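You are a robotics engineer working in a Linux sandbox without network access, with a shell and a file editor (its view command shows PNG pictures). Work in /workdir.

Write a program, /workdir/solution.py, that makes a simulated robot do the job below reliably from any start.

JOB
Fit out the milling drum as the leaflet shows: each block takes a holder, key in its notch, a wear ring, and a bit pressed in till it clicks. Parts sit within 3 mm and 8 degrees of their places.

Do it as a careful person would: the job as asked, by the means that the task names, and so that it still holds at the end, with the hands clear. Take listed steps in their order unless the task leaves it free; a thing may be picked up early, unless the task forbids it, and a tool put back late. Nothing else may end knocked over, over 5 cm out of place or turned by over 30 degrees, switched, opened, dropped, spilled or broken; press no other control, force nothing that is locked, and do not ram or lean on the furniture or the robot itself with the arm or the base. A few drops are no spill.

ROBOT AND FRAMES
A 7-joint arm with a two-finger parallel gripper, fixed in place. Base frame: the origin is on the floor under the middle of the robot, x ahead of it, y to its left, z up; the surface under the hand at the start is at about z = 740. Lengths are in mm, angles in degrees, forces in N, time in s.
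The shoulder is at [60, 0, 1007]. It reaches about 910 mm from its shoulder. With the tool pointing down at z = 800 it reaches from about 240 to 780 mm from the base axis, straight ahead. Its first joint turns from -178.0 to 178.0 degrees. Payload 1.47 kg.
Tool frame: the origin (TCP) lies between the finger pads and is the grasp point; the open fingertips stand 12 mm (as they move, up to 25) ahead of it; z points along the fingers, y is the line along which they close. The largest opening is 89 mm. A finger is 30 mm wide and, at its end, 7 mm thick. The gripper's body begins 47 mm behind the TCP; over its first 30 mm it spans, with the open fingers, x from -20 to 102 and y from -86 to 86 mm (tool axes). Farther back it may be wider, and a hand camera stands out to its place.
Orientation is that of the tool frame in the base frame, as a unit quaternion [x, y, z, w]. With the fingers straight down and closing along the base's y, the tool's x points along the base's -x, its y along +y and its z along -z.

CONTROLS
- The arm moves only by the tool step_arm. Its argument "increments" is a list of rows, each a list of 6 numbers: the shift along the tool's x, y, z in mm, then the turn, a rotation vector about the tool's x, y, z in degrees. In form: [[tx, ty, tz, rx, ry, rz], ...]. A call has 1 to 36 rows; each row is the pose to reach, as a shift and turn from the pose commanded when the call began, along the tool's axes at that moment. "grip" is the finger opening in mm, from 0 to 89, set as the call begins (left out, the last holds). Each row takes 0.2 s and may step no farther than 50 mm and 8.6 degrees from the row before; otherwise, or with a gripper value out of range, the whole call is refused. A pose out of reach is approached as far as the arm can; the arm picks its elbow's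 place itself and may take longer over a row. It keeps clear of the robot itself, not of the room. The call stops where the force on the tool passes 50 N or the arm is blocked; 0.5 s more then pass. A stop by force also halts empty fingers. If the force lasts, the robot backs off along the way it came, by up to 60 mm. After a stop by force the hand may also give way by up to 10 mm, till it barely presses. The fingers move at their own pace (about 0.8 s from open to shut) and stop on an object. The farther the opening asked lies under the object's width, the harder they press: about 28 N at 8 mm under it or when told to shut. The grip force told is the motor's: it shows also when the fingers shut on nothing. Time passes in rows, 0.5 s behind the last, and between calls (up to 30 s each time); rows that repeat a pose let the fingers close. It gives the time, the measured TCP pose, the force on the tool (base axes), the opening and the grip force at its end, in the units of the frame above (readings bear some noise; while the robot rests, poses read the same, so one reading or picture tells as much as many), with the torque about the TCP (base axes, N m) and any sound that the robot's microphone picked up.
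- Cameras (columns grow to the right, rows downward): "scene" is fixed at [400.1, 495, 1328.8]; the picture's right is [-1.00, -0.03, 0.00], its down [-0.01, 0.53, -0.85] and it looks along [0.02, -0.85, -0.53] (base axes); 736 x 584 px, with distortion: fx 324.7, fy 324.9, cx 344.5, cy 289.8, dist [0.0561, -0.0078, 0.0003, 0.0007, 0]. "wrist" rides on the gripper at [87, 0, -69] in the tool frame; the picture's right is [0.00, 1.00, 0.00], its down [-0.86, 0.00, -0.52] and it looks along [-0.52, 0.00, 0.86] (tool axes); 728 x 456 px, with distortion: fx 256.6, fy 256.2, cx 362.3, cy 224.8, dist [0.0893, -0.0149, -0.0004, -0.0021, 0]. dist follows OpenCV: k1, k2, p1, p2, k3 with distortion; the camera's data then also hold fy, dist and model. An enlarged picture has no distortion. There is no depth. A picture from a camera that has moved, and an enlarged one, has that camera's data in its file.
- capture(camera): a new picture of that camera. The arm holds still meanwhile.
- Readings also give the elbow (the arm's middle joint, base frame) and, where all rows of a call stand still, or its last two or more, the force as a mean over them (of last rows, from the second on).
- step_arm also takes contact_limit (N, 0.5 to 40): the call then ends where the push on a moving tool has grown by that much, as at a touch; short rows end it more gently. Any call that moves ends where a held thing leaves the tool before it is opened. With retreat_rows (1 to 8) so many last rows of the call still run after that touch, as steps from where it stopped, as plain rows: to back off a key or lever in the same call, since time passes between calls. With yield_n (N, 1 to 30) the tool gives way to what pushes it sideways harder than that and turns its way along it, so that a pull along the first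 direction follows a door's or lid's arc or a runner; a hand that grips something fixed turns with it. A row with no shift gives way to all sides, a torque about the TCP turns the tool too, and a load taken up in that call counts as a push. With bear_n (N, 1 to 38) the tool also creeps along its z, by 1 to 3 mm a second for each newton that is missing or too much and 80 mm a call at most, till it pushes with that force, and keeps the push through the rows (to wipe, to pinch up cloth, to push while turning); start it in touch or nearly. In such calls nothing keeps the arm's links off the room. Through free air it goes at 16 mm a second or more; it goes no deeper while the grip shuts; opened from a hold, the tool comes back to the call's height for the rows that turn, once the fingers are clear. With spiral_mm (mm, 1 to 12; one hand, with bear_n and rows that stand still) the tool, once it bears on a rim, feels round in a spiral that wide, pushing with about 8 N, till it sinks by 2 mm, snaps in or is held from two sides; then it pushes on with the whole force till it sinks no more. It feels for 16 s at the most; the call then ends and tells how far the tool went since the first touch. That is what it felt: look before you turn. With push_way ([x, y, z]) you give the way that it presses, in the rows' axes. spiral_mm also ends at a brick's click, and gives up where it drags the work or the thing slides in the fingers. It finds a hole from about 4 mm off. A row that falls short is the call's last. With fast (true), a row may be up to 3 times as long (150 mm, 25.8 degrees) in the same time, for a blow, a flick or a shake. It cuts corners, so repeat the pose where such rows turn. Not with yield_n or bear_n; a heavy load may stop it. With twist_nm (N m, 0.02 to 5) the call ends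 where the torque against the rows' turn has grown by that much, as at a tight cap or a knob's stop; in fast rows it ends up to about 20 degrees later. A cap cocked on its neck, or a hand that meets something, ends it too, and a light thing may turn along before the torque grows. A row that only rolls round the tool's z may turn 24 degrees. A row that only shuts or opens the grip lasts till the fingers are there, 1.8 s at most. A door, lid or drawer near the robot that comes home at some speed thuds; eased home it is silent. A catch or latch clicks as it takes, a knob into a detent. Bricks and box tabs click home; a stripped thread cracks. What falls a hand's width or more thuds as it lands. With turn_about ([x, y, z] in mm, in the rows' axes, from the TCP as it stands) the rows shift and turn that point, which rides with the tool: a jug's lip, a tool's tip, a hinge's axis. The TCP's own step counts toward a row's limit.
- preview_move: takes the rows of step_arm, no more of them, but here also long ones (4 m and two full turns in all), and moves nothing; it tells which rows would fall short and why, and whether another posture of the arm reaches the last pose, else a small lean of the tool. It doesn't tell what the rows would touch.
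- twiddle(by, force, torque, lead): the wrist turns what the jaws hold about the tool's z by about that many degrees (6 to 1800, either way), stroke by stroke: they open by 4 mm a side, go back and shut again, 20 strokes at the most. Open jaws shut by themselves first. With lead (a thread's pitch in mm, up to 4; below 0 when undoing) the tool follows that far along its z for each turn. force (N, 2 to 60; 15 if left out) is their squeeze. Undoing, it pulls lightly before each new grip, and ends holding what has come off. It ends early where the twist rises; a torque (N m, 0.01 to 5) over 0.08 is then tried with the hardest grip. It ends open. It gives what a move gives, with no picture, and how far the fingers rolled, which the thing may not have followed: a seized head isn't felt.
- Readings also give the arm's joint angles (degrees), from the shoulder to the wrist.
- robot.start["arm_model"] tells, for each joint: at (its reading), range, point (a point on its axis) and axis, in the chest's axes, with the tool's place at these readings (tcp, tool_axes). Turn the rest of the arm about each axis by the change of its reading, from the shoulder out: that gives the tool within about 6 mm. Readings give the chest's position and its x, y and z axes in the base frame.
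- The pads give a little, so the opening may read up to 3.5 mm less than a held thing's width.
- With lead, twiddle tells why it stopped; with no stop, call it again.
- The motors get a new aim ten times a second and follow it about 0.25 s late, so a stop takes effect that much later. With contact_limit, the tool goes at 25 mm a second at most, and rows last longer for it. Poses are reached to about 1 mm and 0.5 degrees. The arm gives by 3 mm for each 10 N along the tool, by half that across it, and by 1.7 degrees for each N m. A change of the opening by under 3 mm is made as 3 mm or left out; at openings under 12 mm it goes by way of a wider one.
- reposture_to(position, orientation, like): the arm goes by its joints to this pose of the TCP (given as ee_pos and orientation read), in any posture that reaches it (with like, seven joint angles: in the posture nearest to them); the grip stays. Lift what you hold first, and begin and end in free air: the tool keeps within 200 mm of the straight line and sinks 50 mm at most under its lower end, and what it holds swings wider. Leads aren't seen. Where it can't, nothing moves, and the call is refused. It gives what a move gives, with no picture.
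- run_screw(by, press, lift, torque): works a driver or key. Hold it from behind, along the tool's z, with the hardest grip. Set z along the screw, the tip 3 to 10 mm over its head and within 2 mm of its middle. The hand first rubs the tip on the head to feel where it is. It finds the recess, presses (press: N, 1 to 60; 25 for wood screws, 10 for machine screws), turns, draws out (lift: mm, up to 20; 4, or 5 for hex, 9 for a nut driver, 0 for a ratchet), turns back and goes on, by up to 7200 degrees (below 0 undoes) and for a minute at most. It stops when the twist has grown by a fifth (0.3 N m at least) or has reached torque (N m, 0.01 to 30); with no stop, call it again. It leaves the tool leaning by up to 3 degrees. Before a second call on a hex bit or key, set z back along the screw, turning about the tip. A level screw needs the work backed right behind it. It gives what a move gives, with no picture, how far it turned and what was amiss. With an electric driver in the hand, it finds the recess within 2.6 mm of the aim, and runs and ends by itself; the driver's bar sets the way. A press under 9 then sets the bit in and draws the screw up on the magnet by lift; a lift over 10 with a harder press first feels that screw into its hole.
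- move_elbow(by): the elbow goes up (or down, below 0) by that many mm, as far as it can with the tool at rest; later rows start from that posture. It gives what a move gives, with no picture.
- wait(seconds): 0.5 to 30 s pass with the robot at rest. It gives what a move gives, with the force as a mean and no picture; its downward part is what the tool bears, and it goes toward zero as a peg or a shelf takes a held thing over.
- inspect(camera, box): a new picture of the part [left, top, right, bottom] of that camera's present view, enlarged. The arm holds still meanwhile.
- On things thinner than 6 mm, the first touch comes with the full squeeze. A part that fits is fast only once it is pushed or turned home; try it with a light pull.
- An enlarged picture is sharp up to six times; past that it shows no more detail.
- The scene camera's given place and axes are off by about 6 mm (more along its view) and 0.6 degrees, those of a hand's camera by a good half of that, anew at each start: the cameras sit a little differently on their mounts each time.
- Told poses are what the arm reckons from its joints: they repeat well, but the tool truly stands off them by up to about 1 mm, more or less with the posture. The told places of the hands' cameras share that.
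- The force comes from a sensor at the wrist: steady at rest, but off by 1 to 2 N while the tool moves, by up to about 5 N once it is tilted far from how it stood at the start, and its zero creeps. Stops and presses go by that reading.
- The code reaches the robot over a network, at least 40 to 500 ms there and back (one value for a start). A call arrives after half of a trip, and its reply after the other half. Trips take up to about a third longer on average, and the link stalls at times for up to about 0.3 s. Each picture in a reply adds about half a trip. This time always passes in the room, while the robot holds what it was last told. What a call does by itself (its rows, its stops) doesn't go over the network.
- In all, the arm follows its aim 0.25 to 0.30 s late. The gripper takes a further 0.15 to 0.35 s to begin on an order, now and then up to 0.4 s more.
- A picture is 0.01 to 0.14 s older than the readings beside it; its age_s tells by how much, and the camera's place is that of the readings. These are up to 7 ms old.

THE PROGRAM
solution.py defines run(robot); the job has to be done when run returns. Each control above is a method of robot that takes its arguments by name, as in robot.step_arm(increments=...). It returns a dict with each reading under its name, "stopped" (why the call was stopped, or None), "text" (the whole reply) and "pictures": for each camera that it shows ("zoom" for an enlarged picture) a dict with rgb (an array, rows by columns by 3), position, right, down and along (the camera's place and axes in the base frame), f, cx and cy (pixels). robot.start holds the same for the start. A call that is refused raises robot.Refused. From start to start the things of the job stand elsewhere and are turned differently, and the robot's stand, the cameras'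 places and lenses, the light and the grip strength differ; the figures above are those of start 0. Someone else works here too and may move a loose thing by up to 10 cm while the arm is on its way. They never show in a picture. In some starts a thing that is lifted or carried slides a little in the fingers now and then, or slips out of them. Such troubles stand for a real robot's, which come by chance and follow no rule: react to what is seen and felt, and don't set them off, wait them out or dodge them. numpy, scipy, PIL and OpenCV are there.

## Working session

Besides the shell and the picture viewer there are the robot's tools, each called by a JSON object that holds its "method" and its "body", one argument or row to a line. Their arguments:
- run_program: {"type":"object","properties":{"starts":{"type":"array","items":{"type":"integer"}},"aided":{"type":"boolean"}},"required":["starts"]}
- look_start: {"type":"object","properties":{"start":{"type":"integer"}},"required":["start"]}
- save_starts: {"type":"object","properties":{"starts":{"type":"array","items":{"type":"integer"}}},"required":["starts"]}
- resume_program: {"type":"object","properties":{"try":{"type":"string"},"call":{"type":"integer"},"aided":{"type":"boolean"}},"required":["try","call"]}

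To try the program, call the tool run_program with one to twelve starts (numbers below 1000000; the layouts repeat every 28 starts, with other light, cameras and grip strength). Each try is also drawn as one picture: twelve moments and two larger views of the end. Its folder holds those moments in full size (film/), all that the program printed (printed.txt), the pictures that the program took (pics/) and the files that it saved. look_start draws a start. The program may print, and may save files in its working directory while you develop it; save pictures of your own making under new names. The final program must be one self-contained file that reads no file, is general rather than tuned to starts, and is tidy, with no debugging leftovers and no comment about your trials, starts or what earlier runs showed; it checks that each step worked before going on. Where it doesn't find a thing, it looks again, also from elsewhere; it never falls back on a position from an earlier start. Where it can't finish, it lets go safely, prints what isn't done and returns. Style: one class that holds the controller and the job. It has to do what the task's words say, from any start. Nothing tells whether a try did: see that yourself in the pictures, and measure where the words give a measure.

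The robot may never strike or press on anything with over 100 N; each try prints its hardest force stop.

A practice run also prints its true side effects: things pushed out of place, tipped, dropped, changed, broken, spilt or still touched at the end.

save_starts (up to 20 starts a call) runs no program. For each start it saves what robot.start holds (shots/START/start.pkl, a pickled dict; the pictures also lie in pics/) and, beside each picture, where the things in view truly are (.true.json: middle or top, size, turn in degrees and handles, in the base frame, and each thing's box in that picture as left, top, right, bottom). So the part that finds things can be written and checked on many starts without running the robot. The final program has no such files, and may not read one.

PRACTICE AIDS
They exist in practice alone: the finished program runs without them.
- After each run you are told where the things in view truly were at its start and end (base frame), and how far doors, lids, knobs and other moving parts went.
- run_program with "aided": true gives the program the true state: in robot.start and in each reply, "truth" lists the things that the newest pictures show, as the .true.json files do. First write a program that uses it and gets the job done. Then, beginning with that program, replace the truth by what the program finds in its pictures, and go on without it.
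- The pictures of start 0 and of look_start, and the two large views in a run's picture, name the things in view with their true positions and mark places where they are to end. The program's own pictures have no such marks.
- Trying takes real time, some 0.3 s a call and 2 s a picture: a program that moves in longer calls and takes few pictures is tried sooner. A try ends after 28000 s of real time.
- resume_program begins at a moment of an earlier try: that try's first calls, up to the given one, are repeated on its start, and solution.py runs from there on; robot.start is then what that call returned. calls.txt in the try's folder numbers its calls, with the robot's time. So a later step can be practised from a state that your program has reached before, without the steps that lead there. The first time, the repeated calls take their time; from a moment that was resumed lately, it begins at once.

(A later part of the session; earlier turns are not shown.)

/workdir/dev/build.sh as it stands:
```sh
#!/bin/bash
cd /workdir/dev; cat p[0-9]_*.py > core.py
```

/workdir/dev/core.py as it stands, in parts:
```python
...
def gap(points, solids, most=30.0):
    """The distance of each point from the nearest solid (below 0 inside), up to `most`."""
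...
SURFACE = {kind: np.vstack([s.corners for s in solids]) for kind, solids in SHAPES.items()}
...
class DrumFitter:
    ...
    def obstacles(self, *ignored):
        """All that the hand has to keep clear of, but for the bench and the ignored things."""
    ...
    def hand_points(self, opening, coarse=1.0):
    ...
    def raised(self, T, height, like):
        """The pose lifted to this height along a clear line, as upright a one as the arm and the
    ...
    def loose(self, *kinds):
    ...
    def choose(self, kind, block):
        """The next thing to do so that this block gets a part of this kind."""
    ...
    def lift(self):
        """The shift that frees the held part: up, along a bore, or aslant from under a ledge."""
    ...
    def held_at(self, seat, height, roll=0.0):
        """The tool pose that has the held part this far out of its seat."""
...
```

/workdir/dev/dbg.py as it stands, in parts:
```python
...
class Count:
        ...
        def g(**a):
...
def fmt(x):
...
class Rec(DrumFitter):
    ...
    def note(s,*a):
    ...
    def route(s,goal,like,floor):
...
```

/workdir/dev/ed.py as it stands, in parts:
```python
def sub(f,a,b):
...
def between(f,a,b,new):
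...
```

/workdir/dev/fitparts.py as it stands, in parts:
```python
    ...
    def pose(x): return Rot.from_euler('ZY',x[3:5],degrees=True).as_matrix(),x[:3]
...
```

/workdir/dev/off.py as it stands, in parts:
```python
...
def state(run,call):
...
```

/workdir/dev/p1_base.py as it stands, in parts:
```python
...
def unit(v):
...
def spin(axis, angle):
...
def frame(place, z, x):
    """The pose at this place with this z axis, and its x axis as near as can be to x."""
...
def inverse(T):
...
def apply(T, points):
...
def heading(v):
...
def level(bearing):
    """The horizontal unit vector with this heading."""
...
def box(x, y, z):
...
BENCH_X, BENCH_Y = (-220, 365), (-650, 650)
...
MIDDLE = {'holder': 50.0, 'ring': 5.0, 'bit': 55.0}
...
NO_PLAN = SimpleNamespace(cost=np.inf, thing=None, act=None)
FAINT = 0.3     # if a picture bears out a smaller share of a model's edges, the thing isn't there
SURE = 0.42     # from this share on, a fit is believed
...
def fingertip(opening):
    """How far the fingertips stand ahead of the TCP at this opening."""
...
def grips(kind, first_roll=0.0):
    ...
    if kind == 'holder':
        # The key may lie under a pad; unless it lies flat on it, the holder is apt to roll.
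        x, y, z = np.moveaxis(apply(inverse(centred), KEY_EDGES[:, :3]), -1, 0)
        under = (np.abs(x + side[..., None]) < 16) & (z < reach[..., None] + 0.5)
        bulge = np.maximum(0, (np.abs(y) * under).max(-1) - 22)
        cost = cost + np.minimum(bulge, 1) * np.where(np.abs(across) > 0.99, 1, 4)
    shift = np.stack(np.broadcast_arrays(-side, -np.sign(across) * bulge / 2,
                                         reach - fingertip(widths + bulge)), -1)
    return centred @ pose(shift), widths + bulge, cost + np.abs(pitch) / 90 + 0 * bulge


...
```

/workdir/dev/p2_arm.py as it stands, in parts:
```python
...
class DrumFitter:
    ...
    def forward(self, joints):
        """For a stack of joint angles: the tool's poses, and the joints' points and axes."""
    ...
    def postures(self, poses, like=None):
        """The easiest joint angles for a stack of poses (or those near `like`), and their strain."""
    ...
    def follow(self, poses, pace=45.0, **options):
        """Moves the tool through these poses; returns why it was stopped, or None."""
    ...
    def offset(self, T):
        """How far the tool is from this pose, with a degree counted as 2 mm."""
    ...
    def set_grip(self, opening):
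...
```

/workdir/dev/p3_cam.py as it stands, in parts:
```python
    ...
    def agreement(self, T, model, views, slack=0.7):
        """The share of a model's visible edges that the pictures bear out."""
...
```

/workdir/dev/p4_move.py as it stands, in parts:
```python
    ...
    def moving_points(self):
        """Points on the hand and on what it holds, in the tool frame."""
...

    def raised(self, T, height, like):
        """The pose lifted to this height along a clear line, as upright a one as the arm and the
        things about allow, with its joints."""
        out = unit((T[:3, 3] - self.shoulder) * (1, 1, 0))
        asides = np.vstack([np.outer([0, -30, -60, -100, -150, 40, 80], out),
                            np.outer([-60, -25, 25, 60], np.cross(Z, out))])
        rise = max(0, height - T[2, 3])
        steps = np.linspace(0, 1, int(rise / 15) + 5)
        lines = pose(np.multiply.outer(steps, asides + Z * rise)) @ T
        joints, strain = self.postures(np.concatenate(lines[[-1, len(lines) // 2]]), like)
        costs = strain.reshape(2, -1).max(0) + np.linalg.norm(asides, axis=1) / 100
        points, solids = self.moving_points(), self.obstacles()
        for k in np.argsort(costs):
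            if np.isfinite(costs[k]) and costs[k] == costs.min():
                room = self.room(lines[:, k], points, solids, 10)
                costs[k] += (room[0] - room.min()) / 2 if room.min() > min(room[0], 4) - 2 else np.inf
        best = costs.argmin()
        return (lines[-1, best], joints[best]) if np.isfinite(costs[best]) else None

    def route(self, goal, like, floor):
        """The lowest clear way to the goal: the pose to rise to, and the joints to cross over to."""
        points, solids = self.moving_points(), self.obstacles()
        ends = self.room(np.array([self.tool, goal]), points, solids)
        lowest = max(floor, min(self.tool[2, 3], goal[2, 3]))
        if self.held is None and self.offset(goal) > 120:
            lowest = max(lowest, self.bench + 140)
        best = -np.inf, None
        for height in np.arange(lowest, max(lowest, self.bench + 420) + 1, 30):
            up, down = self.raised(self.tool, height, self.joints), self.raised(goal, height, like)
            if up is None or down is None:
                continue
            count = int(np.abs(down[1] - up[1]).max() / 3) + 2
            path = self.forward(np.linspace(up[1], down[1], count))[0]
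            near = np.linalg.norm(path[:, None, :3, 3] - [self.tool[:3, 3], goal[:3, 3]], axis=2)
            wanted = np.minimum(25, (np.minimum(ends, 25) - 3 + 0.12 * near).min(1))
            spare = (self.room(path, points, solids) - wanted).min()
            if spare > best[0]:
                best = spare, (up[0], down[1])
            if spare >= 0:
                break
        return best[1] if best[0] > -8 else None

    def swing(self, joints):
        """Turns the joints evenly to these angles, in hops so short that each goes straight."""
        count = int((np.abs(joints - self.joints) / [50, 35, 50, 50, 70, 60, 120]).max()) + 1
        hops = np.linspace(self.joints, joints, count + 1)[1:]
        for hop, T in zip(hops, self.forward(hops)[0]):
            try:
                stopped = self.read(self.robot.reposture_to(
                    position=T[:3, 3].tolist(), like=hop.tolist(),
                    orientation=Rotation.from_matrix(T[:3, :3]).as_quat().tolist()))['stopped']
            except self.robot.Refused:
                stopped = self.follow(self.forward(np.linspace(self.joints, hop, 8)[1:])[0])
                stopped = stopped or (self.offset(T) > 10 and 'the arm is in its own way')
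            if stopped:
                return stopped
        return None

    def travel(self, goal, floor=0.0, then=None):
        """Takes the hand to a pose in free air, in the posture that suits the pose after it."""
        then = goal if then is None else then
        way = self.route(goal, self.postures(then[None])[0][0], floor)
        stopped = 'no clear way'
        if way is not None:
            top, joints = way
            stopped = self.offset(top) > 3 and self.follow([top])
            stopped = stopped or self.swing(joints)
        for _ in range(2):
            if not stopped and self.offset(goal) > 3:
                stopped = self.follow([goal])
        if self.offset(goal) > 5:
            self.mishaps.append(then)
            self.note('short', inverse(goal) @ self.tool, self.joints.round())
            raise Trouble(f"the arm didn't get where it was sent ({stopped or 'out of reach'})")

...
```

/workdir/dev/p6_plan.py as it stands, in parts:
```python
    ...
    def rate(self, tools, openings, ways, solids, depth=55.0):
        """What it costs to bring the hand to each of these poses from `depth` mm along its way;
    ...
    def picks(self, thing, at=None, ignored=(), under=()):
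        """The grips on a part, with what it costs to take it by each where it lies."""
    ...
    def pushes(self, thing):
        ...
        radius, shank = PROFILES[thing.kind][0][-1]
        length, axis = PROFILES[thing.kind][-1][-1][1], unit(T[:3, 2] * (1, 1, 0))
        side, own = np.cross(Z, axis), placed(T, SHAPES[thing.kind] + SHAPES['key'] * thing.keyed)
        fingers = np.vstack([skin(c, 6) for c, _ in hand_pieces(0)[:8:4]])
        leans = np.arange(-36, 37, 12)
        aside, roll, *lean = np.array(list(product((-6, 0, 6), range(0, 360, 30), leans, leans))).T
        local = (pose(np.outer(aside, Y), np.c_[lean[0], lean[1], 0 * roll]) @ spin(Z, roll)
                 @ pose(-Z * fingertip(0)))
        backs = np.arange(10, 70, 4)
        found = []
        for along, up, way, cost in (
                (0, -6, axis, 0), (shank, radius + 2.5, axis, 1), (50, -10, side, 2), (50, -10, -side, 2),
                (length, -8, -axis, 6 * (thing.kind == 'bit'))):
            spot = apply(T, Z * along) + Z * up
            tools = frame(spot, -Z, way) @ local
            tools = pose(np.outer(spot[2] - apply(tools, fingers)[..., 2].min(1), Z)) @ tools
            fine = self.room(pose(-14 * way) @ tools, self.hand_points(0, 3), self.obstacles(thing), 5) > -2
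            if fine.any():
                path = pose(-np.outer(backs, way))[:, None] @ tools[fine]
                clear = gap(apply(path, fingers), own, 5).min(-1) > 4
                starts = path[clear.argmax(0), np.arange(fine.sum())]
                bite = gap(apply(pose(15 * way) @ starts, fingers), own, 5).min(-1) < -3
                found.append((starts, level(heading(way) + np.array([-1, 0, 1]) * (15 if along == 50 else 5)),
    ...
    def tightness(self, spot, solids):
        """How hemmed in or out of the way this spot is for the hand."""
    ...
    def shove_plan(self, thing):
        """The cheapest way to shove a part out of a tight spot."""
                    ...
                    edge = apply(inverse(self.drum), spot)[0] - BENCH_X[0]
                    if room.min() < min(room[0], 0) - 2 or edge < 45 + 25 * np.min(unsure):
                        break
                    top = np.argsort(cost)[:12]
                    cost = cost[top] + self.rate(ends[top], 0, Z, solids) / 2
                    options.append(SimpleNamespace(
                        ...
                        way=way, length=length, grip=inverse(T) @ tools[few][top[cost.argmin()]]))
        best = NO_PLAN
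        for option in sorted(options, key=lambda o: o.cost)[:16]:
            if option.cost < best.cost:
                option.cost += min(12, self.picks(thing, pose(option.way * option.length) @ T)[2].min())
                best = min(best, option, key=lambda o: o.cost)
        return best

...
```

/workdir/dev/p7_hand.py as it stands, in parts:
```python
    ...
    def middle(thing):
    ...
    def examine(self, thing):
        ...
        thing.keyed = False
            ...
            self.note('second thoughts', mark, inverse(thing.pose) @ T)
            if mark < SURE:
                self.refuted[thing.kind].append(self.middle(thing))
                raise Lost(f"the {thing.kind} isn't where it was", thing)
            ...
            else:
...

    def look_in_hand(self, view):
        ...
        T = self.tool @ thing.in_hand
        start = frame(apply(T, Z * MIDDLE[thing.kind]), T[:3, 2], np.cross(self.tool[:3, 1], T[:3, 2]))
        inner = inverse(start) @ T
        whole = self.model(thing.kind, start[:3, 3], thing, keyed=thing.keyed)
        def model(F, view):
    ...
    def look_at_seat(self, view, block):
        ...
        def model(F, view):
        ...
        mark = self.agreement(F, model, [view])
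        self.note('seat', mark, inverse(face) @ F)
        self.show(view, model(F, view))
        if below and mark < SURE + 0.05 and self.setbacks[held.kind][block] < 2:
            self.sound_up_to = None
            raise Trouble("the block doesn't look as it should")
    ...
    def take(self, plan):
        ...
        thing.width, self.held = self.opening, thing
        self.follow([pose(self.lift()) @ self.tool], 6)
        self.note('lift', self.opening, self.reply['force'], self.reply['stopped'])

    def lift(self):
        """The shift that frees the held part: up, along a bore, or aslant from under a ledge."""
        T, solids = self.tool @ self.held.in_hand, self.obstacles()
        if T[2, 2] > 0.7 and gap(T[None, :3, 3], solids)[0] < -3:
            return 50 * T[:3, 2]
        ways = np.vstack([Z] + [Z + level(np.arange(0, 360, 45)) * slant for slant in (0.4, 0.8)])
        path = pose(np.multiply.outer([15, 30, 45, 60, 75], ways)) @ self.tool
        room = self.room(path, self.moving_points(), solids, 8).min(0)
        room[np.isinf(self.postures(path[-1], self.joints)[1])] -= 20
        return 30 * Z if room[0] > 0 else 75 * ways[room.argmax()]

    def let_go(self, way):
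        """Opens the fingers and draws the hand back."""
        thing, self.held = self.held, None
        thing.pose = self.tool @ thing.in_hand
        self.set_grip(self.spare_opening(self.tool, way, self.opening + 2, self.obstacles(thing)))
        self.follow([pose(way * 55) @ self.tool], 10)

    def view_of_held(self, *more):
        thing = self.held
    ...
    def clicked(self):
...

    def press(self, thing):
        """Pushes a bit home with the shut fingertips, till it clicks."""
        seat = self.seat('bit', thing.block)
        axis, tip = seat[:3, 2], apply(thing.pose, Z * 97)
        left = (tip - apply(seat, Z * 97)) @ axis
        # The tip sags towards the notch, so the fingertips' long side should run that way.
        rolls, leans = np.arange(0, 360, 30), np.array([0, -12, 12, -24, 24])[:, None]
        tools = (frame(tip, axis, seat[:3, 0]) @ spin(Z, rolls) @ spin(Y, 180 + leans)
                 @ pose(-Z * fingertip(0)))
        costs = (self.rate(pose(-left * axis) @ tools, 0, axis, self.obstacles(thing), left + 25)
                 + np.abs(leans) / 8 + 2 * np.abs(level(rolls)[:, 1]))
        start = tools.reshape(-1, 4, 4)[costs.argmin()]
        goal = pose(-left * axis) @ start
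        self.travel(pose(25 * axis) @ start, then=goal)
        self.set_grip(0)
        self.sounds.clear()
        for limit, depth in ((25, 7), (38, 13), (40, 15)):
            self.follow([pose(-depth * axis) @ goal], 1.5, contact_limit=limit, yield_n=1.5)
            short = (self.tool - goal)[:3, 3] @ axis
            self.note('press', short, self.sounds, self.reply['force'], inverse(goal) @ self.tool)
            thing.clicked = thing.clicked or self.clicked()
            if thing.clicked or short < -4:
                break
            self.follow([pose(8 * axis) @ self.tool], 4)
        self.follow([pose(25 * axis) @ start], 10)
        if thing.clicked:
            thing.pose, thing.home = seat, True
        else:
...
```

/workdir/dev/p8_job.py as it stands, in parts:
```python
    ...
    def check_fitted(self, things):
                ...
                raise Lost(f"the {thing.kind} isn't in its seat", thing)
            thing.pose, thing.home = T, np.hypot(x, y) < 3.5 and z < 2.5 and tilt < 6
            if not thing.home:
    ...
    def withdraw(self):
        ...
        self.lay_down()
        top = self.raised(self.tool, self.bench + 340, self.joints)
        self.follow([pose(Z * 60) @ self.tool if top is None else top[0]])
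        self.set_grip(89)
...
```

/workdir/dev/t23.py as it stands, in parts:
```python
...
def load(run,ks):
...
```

```bash
cd /workdir/dev; grep -h "\] seat" ../runs/025_*/log.txt | awk '{print $4}' | sort -n | head -12 | xargs; grep -h "check" ../runs/025_*/log.txt | python3 -c "
import sys,re,numpy as np
np.set_printoptions(suppress=True)
R={}
for l in sys.stdin:
    m=re.search(r'check (\w+) (\d) ([\d.]+) \[(.*?)\] ([\d.]+)',l)
    if m: R.setdefault(m[1],[]).append([float(m[3]),*map(float,m[4].split()),float(m[5])])
for k,v in R.items():
    v=np.array(v); print(k,len(v),np.sort(np.hypot(v[:,1],v[:,2]))[-16:].round(1), v[:,3].min(),v[:,3].max(),v[:,0].min())
"; python3 s.py 025 33 10 36 | cut -c1-135 | grep -v "found \[np.int64(0), np.int64(0), np.int64(0)" | head -120
```

```text
0.00 0.00 0.00 0.31 0.52 0.53 0.53 0.54 0.54 0.55 0.55 0.55
holder 57 [1.1 1.1 1.1 1.1 1.1 1.1 1.2 1.2 1.2 1.2 1.3 1.3 1.3 1.3 1.5 1.7] -1.1 0.5 0.68
ring 68 [1.2 1.2 1.2 1.2 1.3 1.3 1.3 1.3 1.4 1.4 1.5 1.5 1.5 1.5 1.5 1.6] -1.3 0.3 0.76
bit 58 [1.3 1.4 1.4 1.7 1.8 2.9 3.1 3.5 3.5 3.6 3.7 3.7 3.8 3.8 3.8 3.8] -1.2 1.1 0.71
# 025_start10
   ( 146 [146 v41] plan fit holder at [526. 565. 740.] tilt 0 cost 0.7 pitch 15 w44 goal [569. 219. 847.] 0.8 )
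[159 v43] in hand 0.58 [1.6 -0.5 -2.9][-0.3 -1.5 0. ]
[161 v43] in [-0.7 0. 8.8][0.1 0.2 0.2] [-0.7, 0.0, -5.5]
[162 v43] on [-0.6 0. 8.8][0.3 0.1 0.2] [-0.6, -0.2, -4.2]
[164 v43] notch 3 9.28
[166 v43] notch -3 7.94
[168 v43] notch 6 9.79
[170 v43] notch -6 -0.11
   ( 220 [220 v55] plan fit ring at [475. -211. 740.] tilt 1 cost 0.5 pitch 0 w44 goal [605. 59. 900.] 0.9 )
[227] heard thud
[227] STOP stopped in row 5: the held thing left the tool; the commanded pose is now the measured one
[227 v56] !!! the ring slipped out of the fingers
[236 v60] found [0, np.int64(0), np.int64(0)]
   ( 258 [258 v66] plan fit ring at [467. -205. 740.] tilt 1 cost 0.5 pitch 0 w44 goal [605. 59. 900.] 0.9 )
[270 v68] in [-0.1 -0.1 1.8][0.1 0.1 0. ] [-0.8, 0.4, 0.2]
[271 v68] on [-0.1 -0. 1.5][0. -0.3 0. ] [-1.1, 0.4, 0.2]
   ( 308 [308 v76] plan fit ring at [722. -52. 740.] tilt 1 cost 6.1 pitch 8 w44 goal [526. 219. 911.] 0.8 )
[317 v77] short [199.8 237.2 230. ][-9. -32.1 1.4] [-5. 60. 0. 51. 1. 76. 10.]
[317 v77] !!! the arm didn't get where it was sent (no clear way)
[317 v77] short [8.6 -430. 69.8][-2.1 0.7 -12.7] [-5. 60. 0. 51. 1. 76. 10.]
[317 v77] short [-204.8 -375.3 101.5][-6.3 0.8 -42.4] [-5. 60. 0. 51. 1. 76. 10.]
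[317 v77] short [374.2 -210. 15.4][6.4 0.6 46.7] [-5. 60. 0. 51. 1. 76. 10.]
[318 v77] lowered [-3.4 0. -28.2][-0. -0. 0.] stopped in row 17: the force on the tool changed by as much
   ( 369 [369 v88] plan fit bit at [329. -282. 759.] tilt 90 cost 3.0 pitch -75 w38 goal [652. -21. 855.] 1.0 )
[376] STOP stopped in row 4: the held thing left the tool; the commanded pose is now the measured one
[376 v89] !!! the bit slipped out of the fingers
[377] heard thud, thud
[405 v103] found [0, 0, np.int64(1)]
   ( 426 [426 v109] plan fit bit at [417. -193. 760.] tilt 90 cost 5.7 pitch 75 w38 goal [652. -21. 855.] 1.0 )
[441 v111] push [-0. 0.6 11.4][0.7 0.6 0.2] 11.60 [-2.7, 0.2, 9.0] False
   ( 458 [458 v114] plan fit bit at [399. 97. 759.] tilt 89 cost 6.8 pitch 60 w38 goal [618. 59. 868.] 0.9 )
[473 v116] in [-0.4 -0.6 23.6][-0.1 0.1 0.2] [0.7, 0.3, -6.8]
[474 v116] push [-0.6 -0.8 19.3][-1.1 0.4 -0.7] 17.70 [-8.3, 0.3, 6.4] False
[487 v119] plan fit bit at [406. 2. 759.] tilt 89 cost 8.0 pitch -60 w38 goal [581. 139. 877.] 0.9
[497] STOP stopped in row 3: the held thing left the tool; the commanded pose is now the measured one
[497 v120] !!! the bit slipped out of the fingers
[527 v134] found [0, 0, np.int64(1)]
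   ( 548 [548 v140] plan fit bit at [384. -8. 759.] tilt 89 cost 5.4 pitch -60 w38 goal [581. 139. 877.] 0.9 )
[564 v142] push [-0.2 -1.4 10.1][-1.8 -0.6 0.2] 10.67 [-4.9, 0.4, 8.6] False
[596 v153] found [0, 0, 1]
[596 v153] !!! had to look for a bit
[616 v163] found [0, 0, 1]
[616 v163] !!! had to look for a bit
[636 v173] found [0, 0, 1]
[636 v173] !!! had to look for a bit
[656 v183] found [0, 0, 1]
[656 v183] !!! had to look for a bit
[676 v193] found [0, 0, 1]
[676 v193] !!! had to look for a bit
[696 v203] found [0, 0, 1]
[696 v203] !!! had to look for a bit
[716 v213] found [0, 0, 1]
[716 v213] !!! had to look for a bit
[736 v223] found [0, 0, 1]
[736 v223] !!! had to look for a bit
[756 v233] found [0, 0, 1]
[756 v233] !!! had to look for a bit
# 025_start33
   ( 152 [152 v41] plan fit holder at [404. 798. 741.] tilt 0 cost 4.7 pitch 45 w44 goal [419. 469. 847.] 0.8 )
[159 v42] refit holder 0.09 [0. -0. -0.1][0. 0. -0.]
[159 v42] !!! the holder isn't where it was
[182 v50] plan shove holder at [276. 808. 762.] tilt 90 cost 21.9 pitch -90 [20. 1. 0.]
[188 v51] shoved [25. 1. 0.] [-2.5, 0.1, 0.6] None
[203 v55] plan shove holder at [294. 809. 762.] tilt 90 cost 22.5 pitch 167 [19. 5. 0.]
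[210 v56] shoved [24. 6. 1.] [-2.3, 0.9, 0.6] None
[220 v59] refit holder 0.75 [2.7 -1.1 -3.5][-2.6 -2.8 -0. ]
[223 v60] plan shove holder at [310. 811. 762.] tilt 90 cost 22.3 pitch 167 [19. 6. 0.]
[230 v61] shoved [23. 7. 0.] [-1.6, 0.0, 0.1] None
[239 v64] refit holder 0.78 [1.8 -1.5 -3.9][-2.2 -2.9 0. ]
[241 v65] plan shove holder at [325. 813. 762.] tilt 90 cost 22.4 pitch 168 [19. 7. 0.]
[247 v66] shoved [23. 9. 0.] [-1.7, 0.5, 0.3] None
[260 v69] refit holder 0.79 [0.7 -0.5 -3.6][-2.1 -2.4 0. ]
[263 v70] plan shove holder at [340. 819. 762.] tilt 90 cost 22.7 pitch 168 [18. 8. 0.]
[269 v71] shoved [23. 9. 0.] [-1.2, 0.3, 0.4] None
[278 v74] refit holder 0.72 [4.3 -4. -3.6][-4.4 -4.9 0. ]
[281 v75] plan shove holder at [356. 821. 762.] tilt 90 cost 23.4 pitch 168 [19. 7. 0.]
[287 v76] shoved [24. 8. -1.] [-1.0, 0.0, 0.4] None
[288 v76] !!! found no way to take a holder
[298 v80] !!! found no way to take a holder
[306 v84] !!! found no way to take a holder
[314 v88] !!! found no way to take a holder
[322 v92] !!! found no way to take a holder
[330 v96] !!! found no way to take a holder
[338 v100] !!! found no way to take a holder
[346 v104] !!! found no way to take a holder
   ( 381 [381 v114] plan fit ring at [449. -61. 741.] tilt 1 cost 0.6 pitch 0 w44 goal [494. 229. 889.] 1.0 )
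[393 v116] in hand 0.77 [0.7 0.4 -0.6][-0. -3.1 0. ]
[395 v116] in [0.4 -0.2 1.6][0. 0.2 0.2] [-1.4, 1.0, -0.1]
[396 v116] on [-0.5 -0.2 -1.4][-0. -0.1 -0.3] [-4.0, -0.4, 2.6]
   ( 495 [495 v138] plan fit bit at [258. -124. 760.] tilt 90 cost 4.1 pitch 30 w38 goal [468. 309. 869.] 0.9 )
[511 v140] in [-0.1 0. 22.4][0.2 0. 0. ] [0.0, 0.8, -6.5]
[512 v140] push [-0.8 -1.4 7.2][-2. 0.4 0.1] 5.43 [-4.9, 1.3, 8.3] False
   ( 526 [526 v143] plan fit bit at [230. -94. 760.] tilt 90 cost 5.9 pitch 30 w38 goal [432. 389. 878.] 0.9 )
[540 v145] push [-0.2 2.2 10.8][1.5 0.6 0.2] 9.39 [-9.1, 2.6, 7.2] False
# 025_start36
   ( 104 [104 v34] plan fit holder at [393. 325. 740.] tilt 0 cost 0.6 pitch 15 w44 goal [552. 89. 839.] 0.9 )
[117 v36] in hand 0.78 [4. 0.4 -21.3][0.1 -12.1 0. ]
[119 v37] in hand 0.62 [4. -0.1 -0.1][-0. -7.2 0. ]
[121 v38] in hand 0.78 [0.6 0. -0. ][0.1 -5.6 0. ]
[121 v38] !!! the holder slid too far in the fingers
[125] heard thud
[125] STOP stopped in row 3: the held thing left the tool; the commanded pose is now the measured one
   ( 154 [154 v48] plan fit holder at [406. 485. 740.] tilt 0 cost 0.6 pitch 15 w44 goal [552. 89. 839.] 0.9 )
[167 v50] in hand 0.67 [0.9 0.2 -3.1][-0.1 0.2 -0. ]
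[187 v55] key 37.79 18.00
   ( 187 [187 v55] plan fit holder at [560. -434. 762.] tilt 90 cost 3.0 pitch 90 w44 goal [519. 169. 846.] 0.8 )
[202 v57] in [1.1 0.1 1.4][-0.2 -0.2 -0.2] [-4.2, -2.7, -4.7]
   ( 268 [268 v71] plan fit ring at [486. -336. 740.] tilt 1 cost 0.5 pitch 0 w44 goal [555. 9. 899.] 0.9 )
[280 v73] in hand 0.77 [0.7 0.3 -3.5][-0. 0.1 0. ]
   ( 285 [285 v74] plan fit ring at [688. -33. 740.] tilt 2 cost 3.6 pitch 30 w44 goal [516. 89. 907.] 0.9 )
[300 v76] in [0.6 0. 2.2][-0.3 0. 0.1] [-1.1, 0.0, -0.3]
[301 v76] on [0.3 -0. 1.5][0.1 0.2 -0.1] [-0.6, 0.4, -0.7]
   ( 312 [312 v79] plan fit ring at [417. 40. 740.] tilt 1 cost 6.6 pitch 8 w44 goal [476. 169. 910.] 0.8 )
[323 v80] lift 43.60 [-26.7, -7.7, -9.8] None
[323 v80] short [-122.5 1.8 111. ][26.3 17.5 -133.9] [-116. 9. 127. 150. -16. 32. -155.]
[323 v80] !!! the arm didn't get where it was sent (no clear way)
[323 v80] short [-470.5 -332.7 110.9][14.3 3.5 128.9] [-116. 9. 127. 150. -16. 32. -155.]
[323 v80] short [517.5 -243.8 -33.2][-11. 2. -109.8] [-116. 9. 127. 150. -16. 32. -155.]
[323 v80] short [-52.6 576.5 50.3][2.1 4.5 9.5] [-116. 9. 127. 150. -16. 32. -155.]
```

```bash
cd /workdir/dev; sed -n '/state 312/,/state 36/p' ../runs/025_start36/log.txt | cut -c1-150 | head -40; grep -n "^ *\(31[3-9]\|32[0-6]\)\b" ../runs/025_start36/calls.txt | cut -c1-200; ls ../runs/025_start36/noway* ../runs/025_start10/noway*
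```

```text
== state 312 ring 3 t=522
[312 v79] plan fit ring at [417.  40. 740.] tilt 1 cost 6.6 pitch 8 w44 goal [476. 169. 910.] 0.8
[320 v80] refit ring 0.82 [-0.2 -0.1 -0.1][ 0.  -0.1 -0. ]
[321 v80] down [-0.   0.7  0.1][-0.1 -0.3 -0.2] None
[322 v80] grip 43.60 44.00 [-0.1, 0.3, -0.7]
[323 v80] lift 43.60 [-26.7, -7.7, -9.8] None
[323 v80] short [-122.5    1.8  111. ][  26.3   17.5 -133.9] [-116.    9.  127.  150.  -16.   32. -155.]
[323 v80] !!! the arm didn't get where it was sent (no clear way)
[323 v80] short [-470.5 -332.7  110.9][ 14.3   3.5 128.9] [-116.    9.  127.  150.  -16.   32. -155.]
[323 v80] short [ 517.5 -243.8  -33.2][ -11.     2.  -109.8] [-116.    9.  127.  150.  -16.   32. -155.]
[323 v80] short [-52.6 576.5  50.3][2.1 4.5 9.5] [-116.    9.  127.  150.  -16.   32. -155.]
[324 v80] lowered [ -5.8  -1.2 -85. ][ 0. -0.  0.] stopped in row 2: the force on the tool changed by as much a
== state 326 ring 3 t=553
[337 v82] refit ring 0.16 [-0.4 -0.9 -1.8][ 5.1  0.6 -0.1]
[337 v82] second thoughts 0.61 [5.3 0.2 2.6][  0.1 -63.5   1.2]
== state 337 ring 3 t=575
[337 v82] plan fit ring at [437.  76. 799.] tilt 59 cost 6.4 pitch 60 w44 goal [476. 169. 910.] 0.8
[342 v83] refit ring 0.46 [-0.  -0.1 -0.4][ 0. -0.  0.]
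[343 v83] down [ 0.3 -0.4 -0.1][-0.1  0.1 -0. ] None
[344 v83] grip 0.00 44.00 [-0.3, 0.5, -0.6]
[346 v83] !!! the fingers didn't get a true hold of the ring
== state 346 ring 3 t=591
[353 v85] refit ring 0.60 [0.3 0.3 0.8][-0.   0.6  0. ]
== state 353 ring 3 t=611
[353 v85] plan fit ring at [437.  76. 799.] tilt 58 cost 6.8 pitch 30 w44 goal [476. 169. 910.] 0.8
[356 v86] refit ring 0.20 [ 0.  -0.1  0. ][-0. -0.  0.]
[356 v86] !!! the ring isn't where it was
[365 v90] try ring 0.65 3.20
[365 v90] found [0, np.int64(0), np.int64(0)]
== state 365 ring 3 t=624
313:313 527.0 s step_arm
314:314 528.4 s step_arm
315:315 530.2 s reposture_to
316:316 532.0 s reposture_to
317:317 533.6 s reposture_to
318:318 535.5 s reposture_to
319:319 536.9 s step_arm
320:320 537.0 s inspect
321:321 539.8 s step_arm
322:322 541.7 s step_arm
323:323 545.8 s step_arm
324:324 549.4 s step_arm
325:325 550.6 s step_arm
326:326 553.1 s step_armls: cannot access '../runs/025_start36/noway*': No such file or directory
ls: cannot access '../runs/025_start10/noway*': No such file or directory
```

```bash
cd /workdir/dev; ls ../runs/025_start36 | sed 's/[0-9]\+//' | sort | uniq -c; cat > t27.py <<'E'
from t23 import *
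from dbg import fmt
J=state('025_start36',312); p=J.choose('ring',3); print(fmt(p))
t=p.thing; goal=t.pose@p.grip; print('tool in drum',apply(inverse(J.drum),goal[:3,3]).round(),(inverse(J.drum)@goal)[:3,:3].round(2))
print('joints',J.postures(goal[None]))
J.tool=goal; J.joints=J.postures(goal[None])[0][0]; J.opening=43.6; t.in_hand=inverse(goal)@t.pose; J.held=t
s=J.lift(); print('lift',s)
sol=J.obstacles()
for k in np.linspace(0,1,6):
    T=pose(s*k)@goal; P=apply(T,J.hand_points(43.6)); g=gap(P,sol); q=J.postures(T[None],J.joints)[0]
    pts=J.forward(q)[1][0]; fa=pts[5]+np.linspace(0,1,12)[:,None]*(pts[3]-pts[5])
    print(k,g.min().round(1),apply(inverse(T),P[g.argmin()]).round(),gap(apply(T@t.in_hand,SURFACE['ring']),sol).min().round(1),'forearm',gap(fa,sol,200).min().round(),q.round(),pts[3].round(),pts[5].round())
E
python3 t27.py; python3 vv.py 025_start36 2 0.6 80 81 82 85
```

```text
      1 calls.txt
      1 log.txt
      1 printed.txt
     15 show.png
      1 solution.py
     12 state.pkl
    129 v.pklTraceback (most recent call last):
  File "/workdir/dev/t27.py", line 3, in <module>
    J=state('025_start36',312); p=J.choose('ring',3); print(fmt(p))
  File "/workdir/dev/off.py", line 51, in state
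    n=int(run.split('start')[1]); J=DrumFitter(Fake(n)); J.__dict__.update(pickle.load(open(f'/workdir/runs/{run}/state{call:03d}.pkl','rb'))); return upgrade(J)
                                                                                       ~~~~^^^^^^^^^^^^^^^^^^^^^^^^^^^^^^^^^^^^^^^^^^^^^^^^^
FileNotFoundError: [Errno 2] No such file or directory: '/workdir/runs/025_start36/state312.pkl'
```

View /workdir/view/a.png

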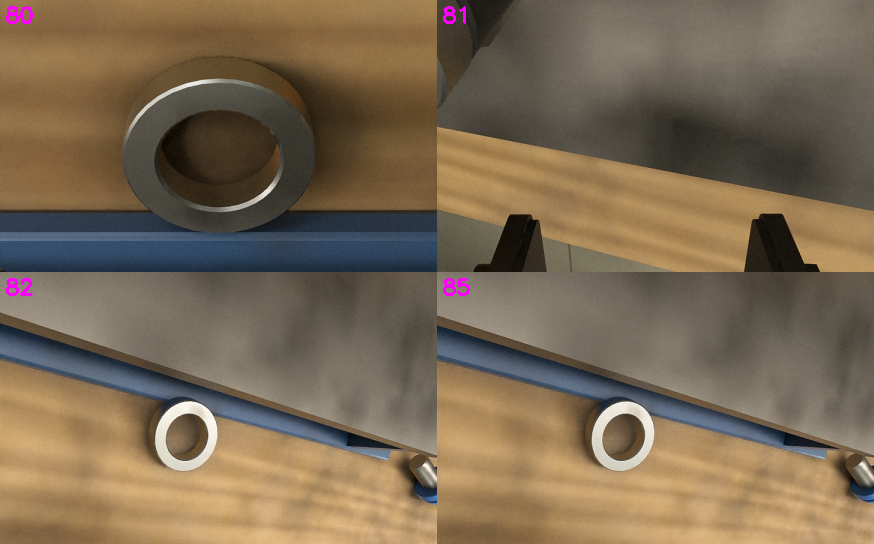

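```bash
cd /workdir/dev; cat > t27.py <<'E'
from t23 import *
from dbg import fmt
J,_=load('025_start36',[80]); p=J.choose('ring',3); print(fmt(p))
t=p.thing; goal=t.pose@p.grip; print('tool in drum',apply(inverse(J.drum),goal[:3,3]).round(),(inverse(J.drum)@goal)[:3,:3].round(2))
print('joints',J.postures(goal[None]))
J.tool=goal; J.joints=J.postures(goal[None])[0][0]; J.opening=43.6; t.in_hand=inverse(goal)@t.pose; J.held=t
s=J.lift(); print('lift',s)
sol=J.obstacles()
for k in np.linspace(0,1,6):
    T=pose(s*k)@goal; P=apply(T,J.hand_points(43.6)); g=gap(P,sol); q=J.postures(T[None],J.joints)[0]
    pts=J.forward(q)[1][0]; fa=pts[5]+np.linspace(0,1,12)[:,None]*(pts[3]-pts[5])
    print(k,g.min().round(1),apply(inverse(T),P[g.argmin()]).round(),gap(apply(T@t.in_hand,SURFACE['ring']),sol).min().round(1),'forearm',gap(fa,sol,200).min().round(),q.round(),pts[3].round(),pts[5].round())
E
python3 t27.py
```

```text
fit ring at [417.  40. 740.] tilt 1 cost 6.6 pitch 8 w44 goal [476. 169. 910.] 0.8
tool in drum [-132.   -9.   29.] [[-0.99  0.    0.12]
 [ 0.    1.   -0.  ]
 [-0.12 -0.   -0.99]]
joints (array([[ -81.89,   16.25,   79.85,  155.72,  -49.14,   21.02, -137.28]]), array([2.05]))
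lift [ 0.  0. 30.]
0.0 13.7 [-25.  52. -47.] 3.6 forearm 168.0 [[ -82.   16.   80.  156.  -49.   21. -137.]] [ 124.  -83. 1286.] [ 324.  -11. 1006.]
0.2 13.8 [-25.  52. -47.] 3.8 forearm 174.0 [[ -87.   16.   85.  156.  -47.   22. -139.]] [ 117.  -83. 1287.] [ 323.  -10. 1012.]
0.4 13.9 [-25.  52. -47.] 3.8 forearm 179.0 [[ -91.   17.   90.  156.  -46.   23. -140.]] [ 111.  -84. 1288.] [ 322.   -9. 1018.]
0.6000000000000001 14.0 [-25.  52. -47.] 8.9 forearm 185.0 [[ -96.   17.   95.  156.  -44.   24. -141.]] [ 104.  -85. 1289.] [ 321.   -7. 1024.]
0.8 17.3 [-15.  29.  -2.] 14.9 forearm 191.0 [[-100.   17.  100.  156.  -43.   26. -142.]] [  98.  -86. 1289.] [ 320.   -6. 1030.]
1.0 16.4 [-16.  29.   6.] 20.9 forearm 196.0 [[-104.   18.  104.  156.  -41.   27. -143.]] [  91.  -87. 1290.] [ 319.   -5. 1036.]
```

```bash
cd /workdir/dev; cat > t28.py <<'E'
from t23 import *
from dbg import fmt
J,_=load('025_start10',[77]); p=J.choose('ring',3); print(fmt(p))
t=p.thing; goal=t.pose@p.grip
J.tool=pose(30*Z)@goal; J.joints=J.postures(J.tool[None])[0][0]; J.opening=43.6; t.in_hand=inverse(goal)@t.pose; J.held=t
print(J.joints,J.tool)
g=J.held_at(p.goal,22); like=J.postures(J.held_at(p.goal,0)[None])[0][0]
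for h in range(800,1161,30):
    u=J.raised(J.tool,h,J.joints); d=J.raised(g,h,like)
    print(h,None if u is None else np.array(u[0])[...,:3,3].round().tolist(),None if d is None else np.array(d[0])[...,:3,3].round().tolist())
print(J.route(g,like,0))
E
python3 t28.py
```

```text
fit ring at [722. -52. 740.] tilt 1 cost 6.1 pitch 8 w44 goal [526. 219. 911.] 0.8
[-4.97 60.24  0.11 51.62  1.05 75.33  9.76] [[  0.96  -0.26  -0.12 729.36]
 [ -0.26  -0.97   0.03 -53.72]
 [ -0.13   0.    -0.99 797.1 ]
 [  0.     0.     0.     1.  ]]
800 [729.0, -54.0, 800.0] [504.0, 217.0, 956.0]
830 [729.0, -54.0, 830.0] [504.0, 217.0, 956.0]
860 [729.0, -54.0, 860.0] [504.0, 217.0, 956.0]
890 [729.0, -54.0, 890.0] [504.0, 217.0, 956.0]
920 None [504.0, 217.0, 956.0]
950 None [504.0, 217.0, 956.0]
980 None [504.0, 217.0, 980.0]
1010 None [504.0, 217.0, 1010.0]
1040 None [504.0, 217.0, 1040.0]
1070 None [504.0, 217.0, 1070.0]
1100 None [504.0, 217.0, 1100.0]
1130 None [504.0, 217.0, 1130.0]
1160 None [504.0, 217.0, 1160.0]
None
```

```bash
cd /workdir/dev; grep "check bit" ../runs/02[0-5]_*/log.txt | grep -v start40 | sed 's/\[ */[/g' | awk '{x=$7; gsub(/\[/,"",x); if (x+0>1.6 || x+0<-1.6) print}' | cut -c9-100; grep -h "\] press" ../runs/02[3-5]_*/log.txt | grep snap | sed 's/\[ */[/g; s/  */ /g' | cut -d' ' -f4- | shuf -n 14 --random-source=core.py; grep -c "\] press" ../runs/025_*/log.txt | cut -d: -f2 | xargs; sed -n '/state 542/,/v118/p' ../runs/025_start40/log.txt | cut -c1-120
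```

```text
020_start0/log.txt:[509 v110] check bit 3 0.75 [2.5 -0.4 -0.1] 0.97
020_start11/log.txt:[512 v113] check bit 3 0.75 [1.9 -0.9 -0. ] 0.86
021_start18/log.txt:[482 v105] check bit 3 0.42 [4.7 -0.8  7.5] 177.88
021_start18/log.txt:[545 v118] check bit 3 0.21 [-5.2 -4.8 10.1] 140.06
021_start20/log.txt:[556 v121] check bit 3 0.42 [1.8  0.3 -0.1] 0.54
023_start55/log.txt:[512 v104] check bit 3 0.76 [1.7 -0.1  0.3] 0.67
025_start43/log.txt:[533 v119] check bit 3 0.78 [3.1 -0.4  0.1] 1.62
025_start45/log.txt:[543 v113] check bit 3 0.74 [2.9 -0.5  0.4] 1.18
025_start47/log.txt:[514 v107] check bit 3 0.76 [1.7  0.2 -0.4] 0.26
-0.85 ['snap'] [-12.2, -0.6, 20.7] [0.7 -0.4 0.9][0.2 -3. 0.3]
-0.26 ['snap'] [-5.3, -6.5, 9.9] [-1. 2.4 0.3][-0.2 -0.1 0. ]
-0.37 ['snap'] [-0.9, 0.8, 0.9] [1.4 -0.1 0.4][-0.7 -1.8 -0. ]
-0.20 ['', 'snap', ''] [-5.7, -6.0, 16.6] [2.5 0.3 0.2][-0.2 -0.8 0.2]
1.05 ['snap'] [-11.2, -0.6, 10.4] [1.5 -0.5 -1.1][0.1 -0.1 0.1]
-0.30 ['snap'] [-2.6, 1.2, 10.0] [0.5 0.2 0.3][0.3 -0.6 0.3]
-0.38 ['snap'] [-2.5, -2.6, 8.8] [2.2 0.1 0.4][-0. 0.6 -0.1]
0.90 ['snap'] [-10.4, 0.1, 12.4] [2.3 -0.4 -1.4][0.1 0.1 -0.2]
-1.41 ['snap'] [-10.6, 0.2, 20.1] [1.4 -0.2 1.4][0.4 -2.3 0. ]
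-2.63 ['snap'] [-5.5, 1.1, 8.4] [3.2 -0.7 1.4][-0.1 -0. -0.2]
-0.34 ['snap'] [-4.9, -5.0, 10.6] [0.8 -0.5 0.3][0.2 -0.9 -0.1]
-0.27 ['snap'] [-4.5, -3.8, 10.4] [0.4 0.1 0.3][-0.4 -1.1 -0.1]
-0.86 ['snap'] [-2.2, -1.6, 3.0] [1.6 -0.8 0.5][-0.7 -2.2 0.3]
0.38 ['snap'] [-6.1, -7.7, 10.5] [-0.3 0.3 -0.4][1.1 1.2 0.2]
3 5 4 4 2 4 4 12 4 3 4 5
== state 542 bit 3 t=1216
[542 v113] plan fit bit at [ 637. -332.  759.] tilt 90 cost 4.2 pitch 105 w38 goal [444. 119. 883.] 0.8
[548 v114] refit bit 0.77 [-0.3  0.1  0.4][ 0.1 -0.  -0. ]
[549 v114] down [ 0.4 -0.4  0.4][-0.1  0.4  0.1] None
[550 v114] grip 37.60 38.00 [0.0, 0.4, 1.1]
[551 v114] lift 37.60 [0.2, 0.1, -2.0] None
[556 v115] in hand 0.80 [ 1.3 -0.3  0.5][0.  1.2 0. ]
[556 v115] seat 0.70 [-0.1 -0.3  0.1][ 0.  0. -0.]
[558 v115] in [-0.6 -0.4 19.2][-0.2  0.  -0.3] [-0.3, 0.3, -3.0]
[559 v115] push [-1.  -2.4  4.1][-2.5  0.4  0.3] 4.92 [-9.3, 1.0, 7.4] False
[562 v116] refit bit 0.77 [ 0.1 -0.4 -0.2][ 0.4 -0.   0. ]
== state 562 bit 3 t=1268
[568] heard snap
[568 v116] press -2.07 ['snap'] [-5.6, -0.3, 10.8] [ 3.5 -1.3  0.7][ 0.4 -0.6 -0.1]
== state 569 end None t=1286
[576 v118] check bit 3 0.75 [ 3.4 -0.9  1.1] 1.58
```

```bash
cd /workdir/dev; cat > e1.py <<'E'
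from ed import *
f='p4_move.py'
between(f,"    def raised(","    def swing(",'''    def raised(self, T, height, like):
        """A clear way up from a pose to this height, as upright a one as the arm and the things
        about allow: the poses at its bend and at its top, and the joints there."""
        out = unit((T[:3, 3] - self.shoulder) * (1, 1, 0))
        away, left, upright = box((0, -30, -60, -100, -150, 40, 80), (0, -25, 25, -60, 60, -110, 110),
                                  (0, 0.55)).T
        rise = max(0, height - T[2, 3])
        tops = np.outer(away, out) + np.outer(left, np.cross(Z, out)) + Z * rise
        bends = np.where(upright[:, None] > 0, np.outer(upright * rise, Z), tops / 2)
        joints, strain = self.postures(pose(np.vstack([tops, bends])) @ T, like)
        costs = strain.reshape(2, -1).max(0) + np.hypot(away, left) / 100 + upright
        points, solids = self.moving_points(), self.obstacles()
        for k in np.argsort(costs):
            if np.isfinite(costs[k]) and costs[k] == costs.min():
                count = int(np.linalg.norm(tops[k]) / 25) + 3
                shifts = np.linspace([0 * Z, bends[k]], [bends[k], tops[k]], count, axis=1)
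                room = self.room(pose(shifts.reshape(-1, 3)) @ T, points, solids, 10)
                costs[k] += (room[0] - room.min()) / 2 if room.min() > min(room[0], 4) - 2 else np.inf
        best = costs.argmin()
        if np.isfinite(costs[best]):
            return pose([bends[best], tops[best]]) @ T, joints[best]
        return None

    def route(self, goal, like, floor):
        """The lowest clear way to the goal: the way up, the joints to cross over to, the way down."""
        points, solids = self.moving_points(), self.obstacles()
        ends = self.room(np.array([self.tool, goal]), points, solids)
        lowest = max(floor, min(self.tool[2, 3], goal[2, 3]))
        if self.held is None and self.offset(goal) > 120:
            lowest = max(lowest, self.bench + 140)
        best = -np.inf, None
        for height in np.arange(lowest, max(lowest, self.bench + 420) + 1, 30):
            up, down = self.raised(self.tool, height, self.joints), self.raised(goal, height, like)
            if up is None or down is None:
                continue
            count = int(np.abs(down[1] - up[1]).max() / 3) + 2
            path = self.forward(np.linspace(up[1], down[1], count))[0]
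            near = np.linalg.norm(path[:, None, :3, 3] - [self.tool[:3, 3], goal[:3, 3]], axis=2)
            wanted = np.minimum(25, (np.minimum(ends, 25) - 3 + 0.12 * near).min(1))
            spare = (self.room(path, points, solids) - wanted).min()
            if spare > best[0]:
                best = spare, (up[0], down[1], [down[0][0], goal])
            if spare >= 0:
                break
        return best[1] if best[0] > -8 else None

''')
sub(f,"""            top, joints = way
            stopped = self.offset(top) > 3 and self.follow([top])
            stopped = stopped or self.swing(joints)
        for _ in range(2):
            if not stopped and self.offset(goal) > 3:
                stopped = self.follow([goal])
""","""            up, joints, down = way
            stopped = self.offset(up[-1]) > 3 and self.follow(up)
            stopped = stopped or self.swing(joints)
            for path in (down, [goal]):
                if not stopped and self.offset(goal) > 3:
                    stopped = self.follow(path)
""")
f='p8_job.py'
sub(f,"""        top = self.raised(self.tool, self.bench + 340, self.joints)
        self.follow([pose(Z * 60) @ self.tool if top is None else top[0]])""","""        up = self.raised(self.tool, self.bench + 340, self.joints)
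        self.follow([pose(Z * 60) @ self.tool] if up is None else up[0])""")
sub(f,"np.hypot(x, y) < 3.5 and z < 2.5 and tilt < 6","np.hypot(x, y) < 2.3 and z < 2.2 and tilt < 5")
f='p7_hand.py'
sub(f,"""        self.follow([pose(self.lift()) @ self.tool], 6)
""","""        lift = self.lift()
        self.follow([pose(lift) @ self.tool], np.linalg.norm(lift) / 5.5)
""")
sub(f,"self.note('lift', self.opening, self.reply['force'], self.reply['stopped'])","self.note('lift', self.opening, self.reply['force'], self.reply['stopped'], lift.round())")
between(f,"    def lift(self):","    def let_go",'''    def lift(self):
        """The shift that frees the held part: along a bore, straight up, or aslant from under a
        ledge and away from the bench's edge."""
        T, solids = self.tool @ self.held.in_hand, self.obstacles()
        if T[2, 2] > 0.7 and gap(T[None, :3, 3], solids)[0] < -3:
            return 50 * T[:3, 2]
        ways = level(heading(self.drum[:3, 0]) + np.arange(0, 360, 45))
        shifts = np.vstack([30 * Z] + [ways * aside + Z * up for aside, up in (
            (12, 30), (30, 75), (60, 75), (30, 30), (55, 30), (90, 30))])
        path = pose(np.multiply.outer(np.linspace(0.2, 1, 5), shifts)) @ self.tool
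        onward = pose(np.outer((20, 45), Z))[:, None] @ path[-1]
        room = self.room(np.concatenate([path, onward]), self.moving_points(), solids, 8)
        edge = apply(inverse(self.drum), self.middle(self.held) + shifts)[:, 0] - BENCH_X[0]
        costs = (np.minimum(self.postures(path[-1], self.joints)[1], 6) + np.linalg.norm(shifts, axis=1) / 60
                 + 2 * np.maximum(0, 2 - room[:5].min(0)) + np.maximum(0, 1 - room[5:].min(0)) / 2
                 + np.maximum(0, 100 - edge) / 20)
        return shifts[costs.argmin()]

''')
sub(f,"""        if below and mark < SURE + 0.05 and self.setbacks[held.kind][block] < 2:
""","""        if below and mark < SURE + 0.03 and len(model(F, view)) > 35 and not self.setbacks[held.kind][block]:
""")
sub(f,"self.note('seat', mark, inverse(face) @ F)","self.note('seat', mark, inverse(face) @ F, len(model(F, view)))")
sub(f,"""        start = frame(apply(T, Z * MIDDLE[thing.kind]), T[:3, 2], np.cross(self.tool[:3, 1], T[:3, 2]))
""","""        closing = self.tool[:3, :3] @ (0.01, 1, 0)
        start = frame(apply(T, Z * MIDDLE[thing.kind]), T[:3, 2], np.cross(closing, T[:3, 2]))
""")
sub(f,"""            if mark < SURE:
                self.refuted""","""            if mark < SURE or sum(self.agreement(T, model, [view]) > FAINT for view in views) < 2:
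                self.refuted""")
between(f,"    def press(self, thing):","        if thing.clicked:\n            thing.pose, thing.home",'''    def press(self, thing):
        """Pushes a bit home with the shut fingertips till it clicks, and sets its stack upright."""
        seat = self.seat('bit', thing.block)
        axis, tip = seat[:3, 2], apply(thing.pose, Z * 97)
        homeward = apply(seat, Z * 97) - tip
        # The tip sags towards the notch, so the fingertips' long side should run that way.
        rolls, leans = np.arange(0, 360, 30), np.array([0, -12, 12, -24, 24])[:, None]
        tools = (frame(tip, axis, seat[:3, 0]) @ spin(Z, rolls) @ spin(Y, 180 + leans)
                 @ pose(-Z * fingertip(0)))
        costs = (self.rate(pose(homeward) @ tools, 0, axis, self.obstacles(thing), 25 - homeward @ axis)
                 + np.abs(leans) / 8 + 2 * np.abs(level(rolls)[:, 1]))
        start = tools.reshape(-1, 4, 4)[costs.argmin()]
        goal = pose(homeward) @ start
        self.travel(pose(25 * axis) @ start, then=goal)
        self.set_grip(0)
        self.sounds.clear()
        for limit, depth in ((28, 7), (38, 13), (40, 15)):
            path = pose(np.outer((-2.5, -2.5, -depth), axis)) @ np.array([start, goal, goal])
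            self.follow(path, 1.5, contact_limit=limit)
            short = (self.tool - goal)[:3, 3] @ axis
            self.note('press', short, self.sounds, self.reply['force'], inverse(goal) @ self.tool, homeward @ seat[:3, :3])
            thing.clicked = thing.clicked or self.clicked()
            if thing.clicked or short < -4:
                break
            self.follow([pose(8 * axis) @ self.tool], 4)
        self.follow([pose(30 * axis) @ self.tool], 8)
''')
f='p6_plan.py'
sub(f,"""        backs = np.arange(10, 70, 4)
""","""        backs, out = np.arange(10, 70, 4), (T[:3, 3] - self.shoulder) * (1, 1, 0)
        down = unit(out) * np.clip((np.linalg.norm(out) - 650) / 200, 0, 1) - Z
""")
sub(f,"tools = frame(spot, -Z, way) @ local","tools = frame(spot, down, way) @ local")
sub(f,"""        best = NO_PLAN
        for option in sorted(options, key=lambda o: o.cost)[:16]:
            if option.cost < best.cost:
                option.cost += min(12, self.picks(thing, pose(option.way * option.length) @ T)[2].min())
                best = min(best, option, key=lambda o: o.cost)
""","""        best, at_present = NO_PLAN, self.tightness(self.middle(thing), solids)
        for option in sorted(options, key=lambda o: o.cost)[:40]:
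            if option.cost < best.cost:
                shift = option.way * option.length
                easier = self.tightness(self.middle(thing) + shift, solids) < at_present - 0.3
                option.cost += min(12 if easier else np.inf, self.picks(thing, pose(shift) @ T)[2].min())
                best = min(best, option, key=lambda o: o.cost)
""")
f='p1_base.py'
sub(f,"""    return centred @ pose(shift), widths + bulge, cost + np.abs(pitch) / 90 + 0 * bulge
""","""    found = centred @ pose(shift), widths + bulge, cost + np.abs(pitch) / 90 + 0 * bulge
    if kind != 'holder':
        return found
    # A holder also just fits between the fingers end to end.
    endwise = (pose(41.5 * Z) @ spin(Z, rolls) @ spin(Y, 90) @ spin(Z, [[90], [-90]])
               @ pose(Z * (8 - fingertip(83))))
    return tuple(map(np.vstack, zip(found, (endwise, np.full((2, 24), 83.0), np.full((2, 24), 6.0)))))
""")
E
python3 e1.py; ./build.sh; python3 t27.py | head -4; python3 t28.py | tail -12 | cut -c1-200; cat > t29.py <<'E'
from t23 import *
from dbg import fmt
for k in (50,76):
    J,_=load('025_start33',[k]); t0=time.time(); t=J.loose('holder')[0]; print(J.middle(t))
    try: print(fmt(J.choose('holder',3)),round(time.time()-t0))
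    except Trouble as e: print(e)
    print(fmt(J.shove_plan(t)) if J.shove_plan(t).cost<99 else None)
E
python3 t29.py
```

```text
fit ring at [417.  40. 740.] tilt 1 cost 6.6 pitch 8 w44 goal [476. 169. 910.] 0.8
tool in drum [-132.   -9.   29.] [[-0.99  0.    0.12]
 [ 0.    1.   -0.  ]
 [-0.12 -0.   -0.99]]
        [  0.  ,   0.  ,   0.  ,   1.  ]],

       [[  0.96,  -0.26,  -0.12, 699.46],
        [ -0.26,  -0.97,   0.03, -51.33],
        [ -0.13,   0.  ,  -0.99, 977.1 ],
        [  0.  ,   0.  ,   0.  ,   1.  ]]]), array([ 29.56,  -9.92,  -0.86, 134.89, -19.97,  32.25,  57.74]), [array([[  0.87,  -0.21,   0.44, 504.36],
       [ -0.25,  -0.97,   0.04, 216.9 ],
       [  0.42,  -0.14,  -0.9 , 966.41],
       [  0.  ,   0.  ,   0.  ,   1.  ]]), array([[  0.87,  -0.21,   0.44, 504.36],
       [ -0.25,  -0.97,   0.04, 216.9 ],
       [  0.42,  -0.14,  -0.9 , 955.72],
       [  0.  ,   0.  ,   0.  ,   1.  ]])])
[325.34 814.81 762.69]
shift holder at [276. 808. 763.] tilt 90 cost 18.8 pitch 135 w83 goal [ 477. -264.  762.] 0.0 3
shove holder at [276. 808. 763.] tilt 90 cost 19.2 pitch 150 [-58. -14.  -0.]
[401.09 842.59 762.54]
found no way to take a holder
None
```

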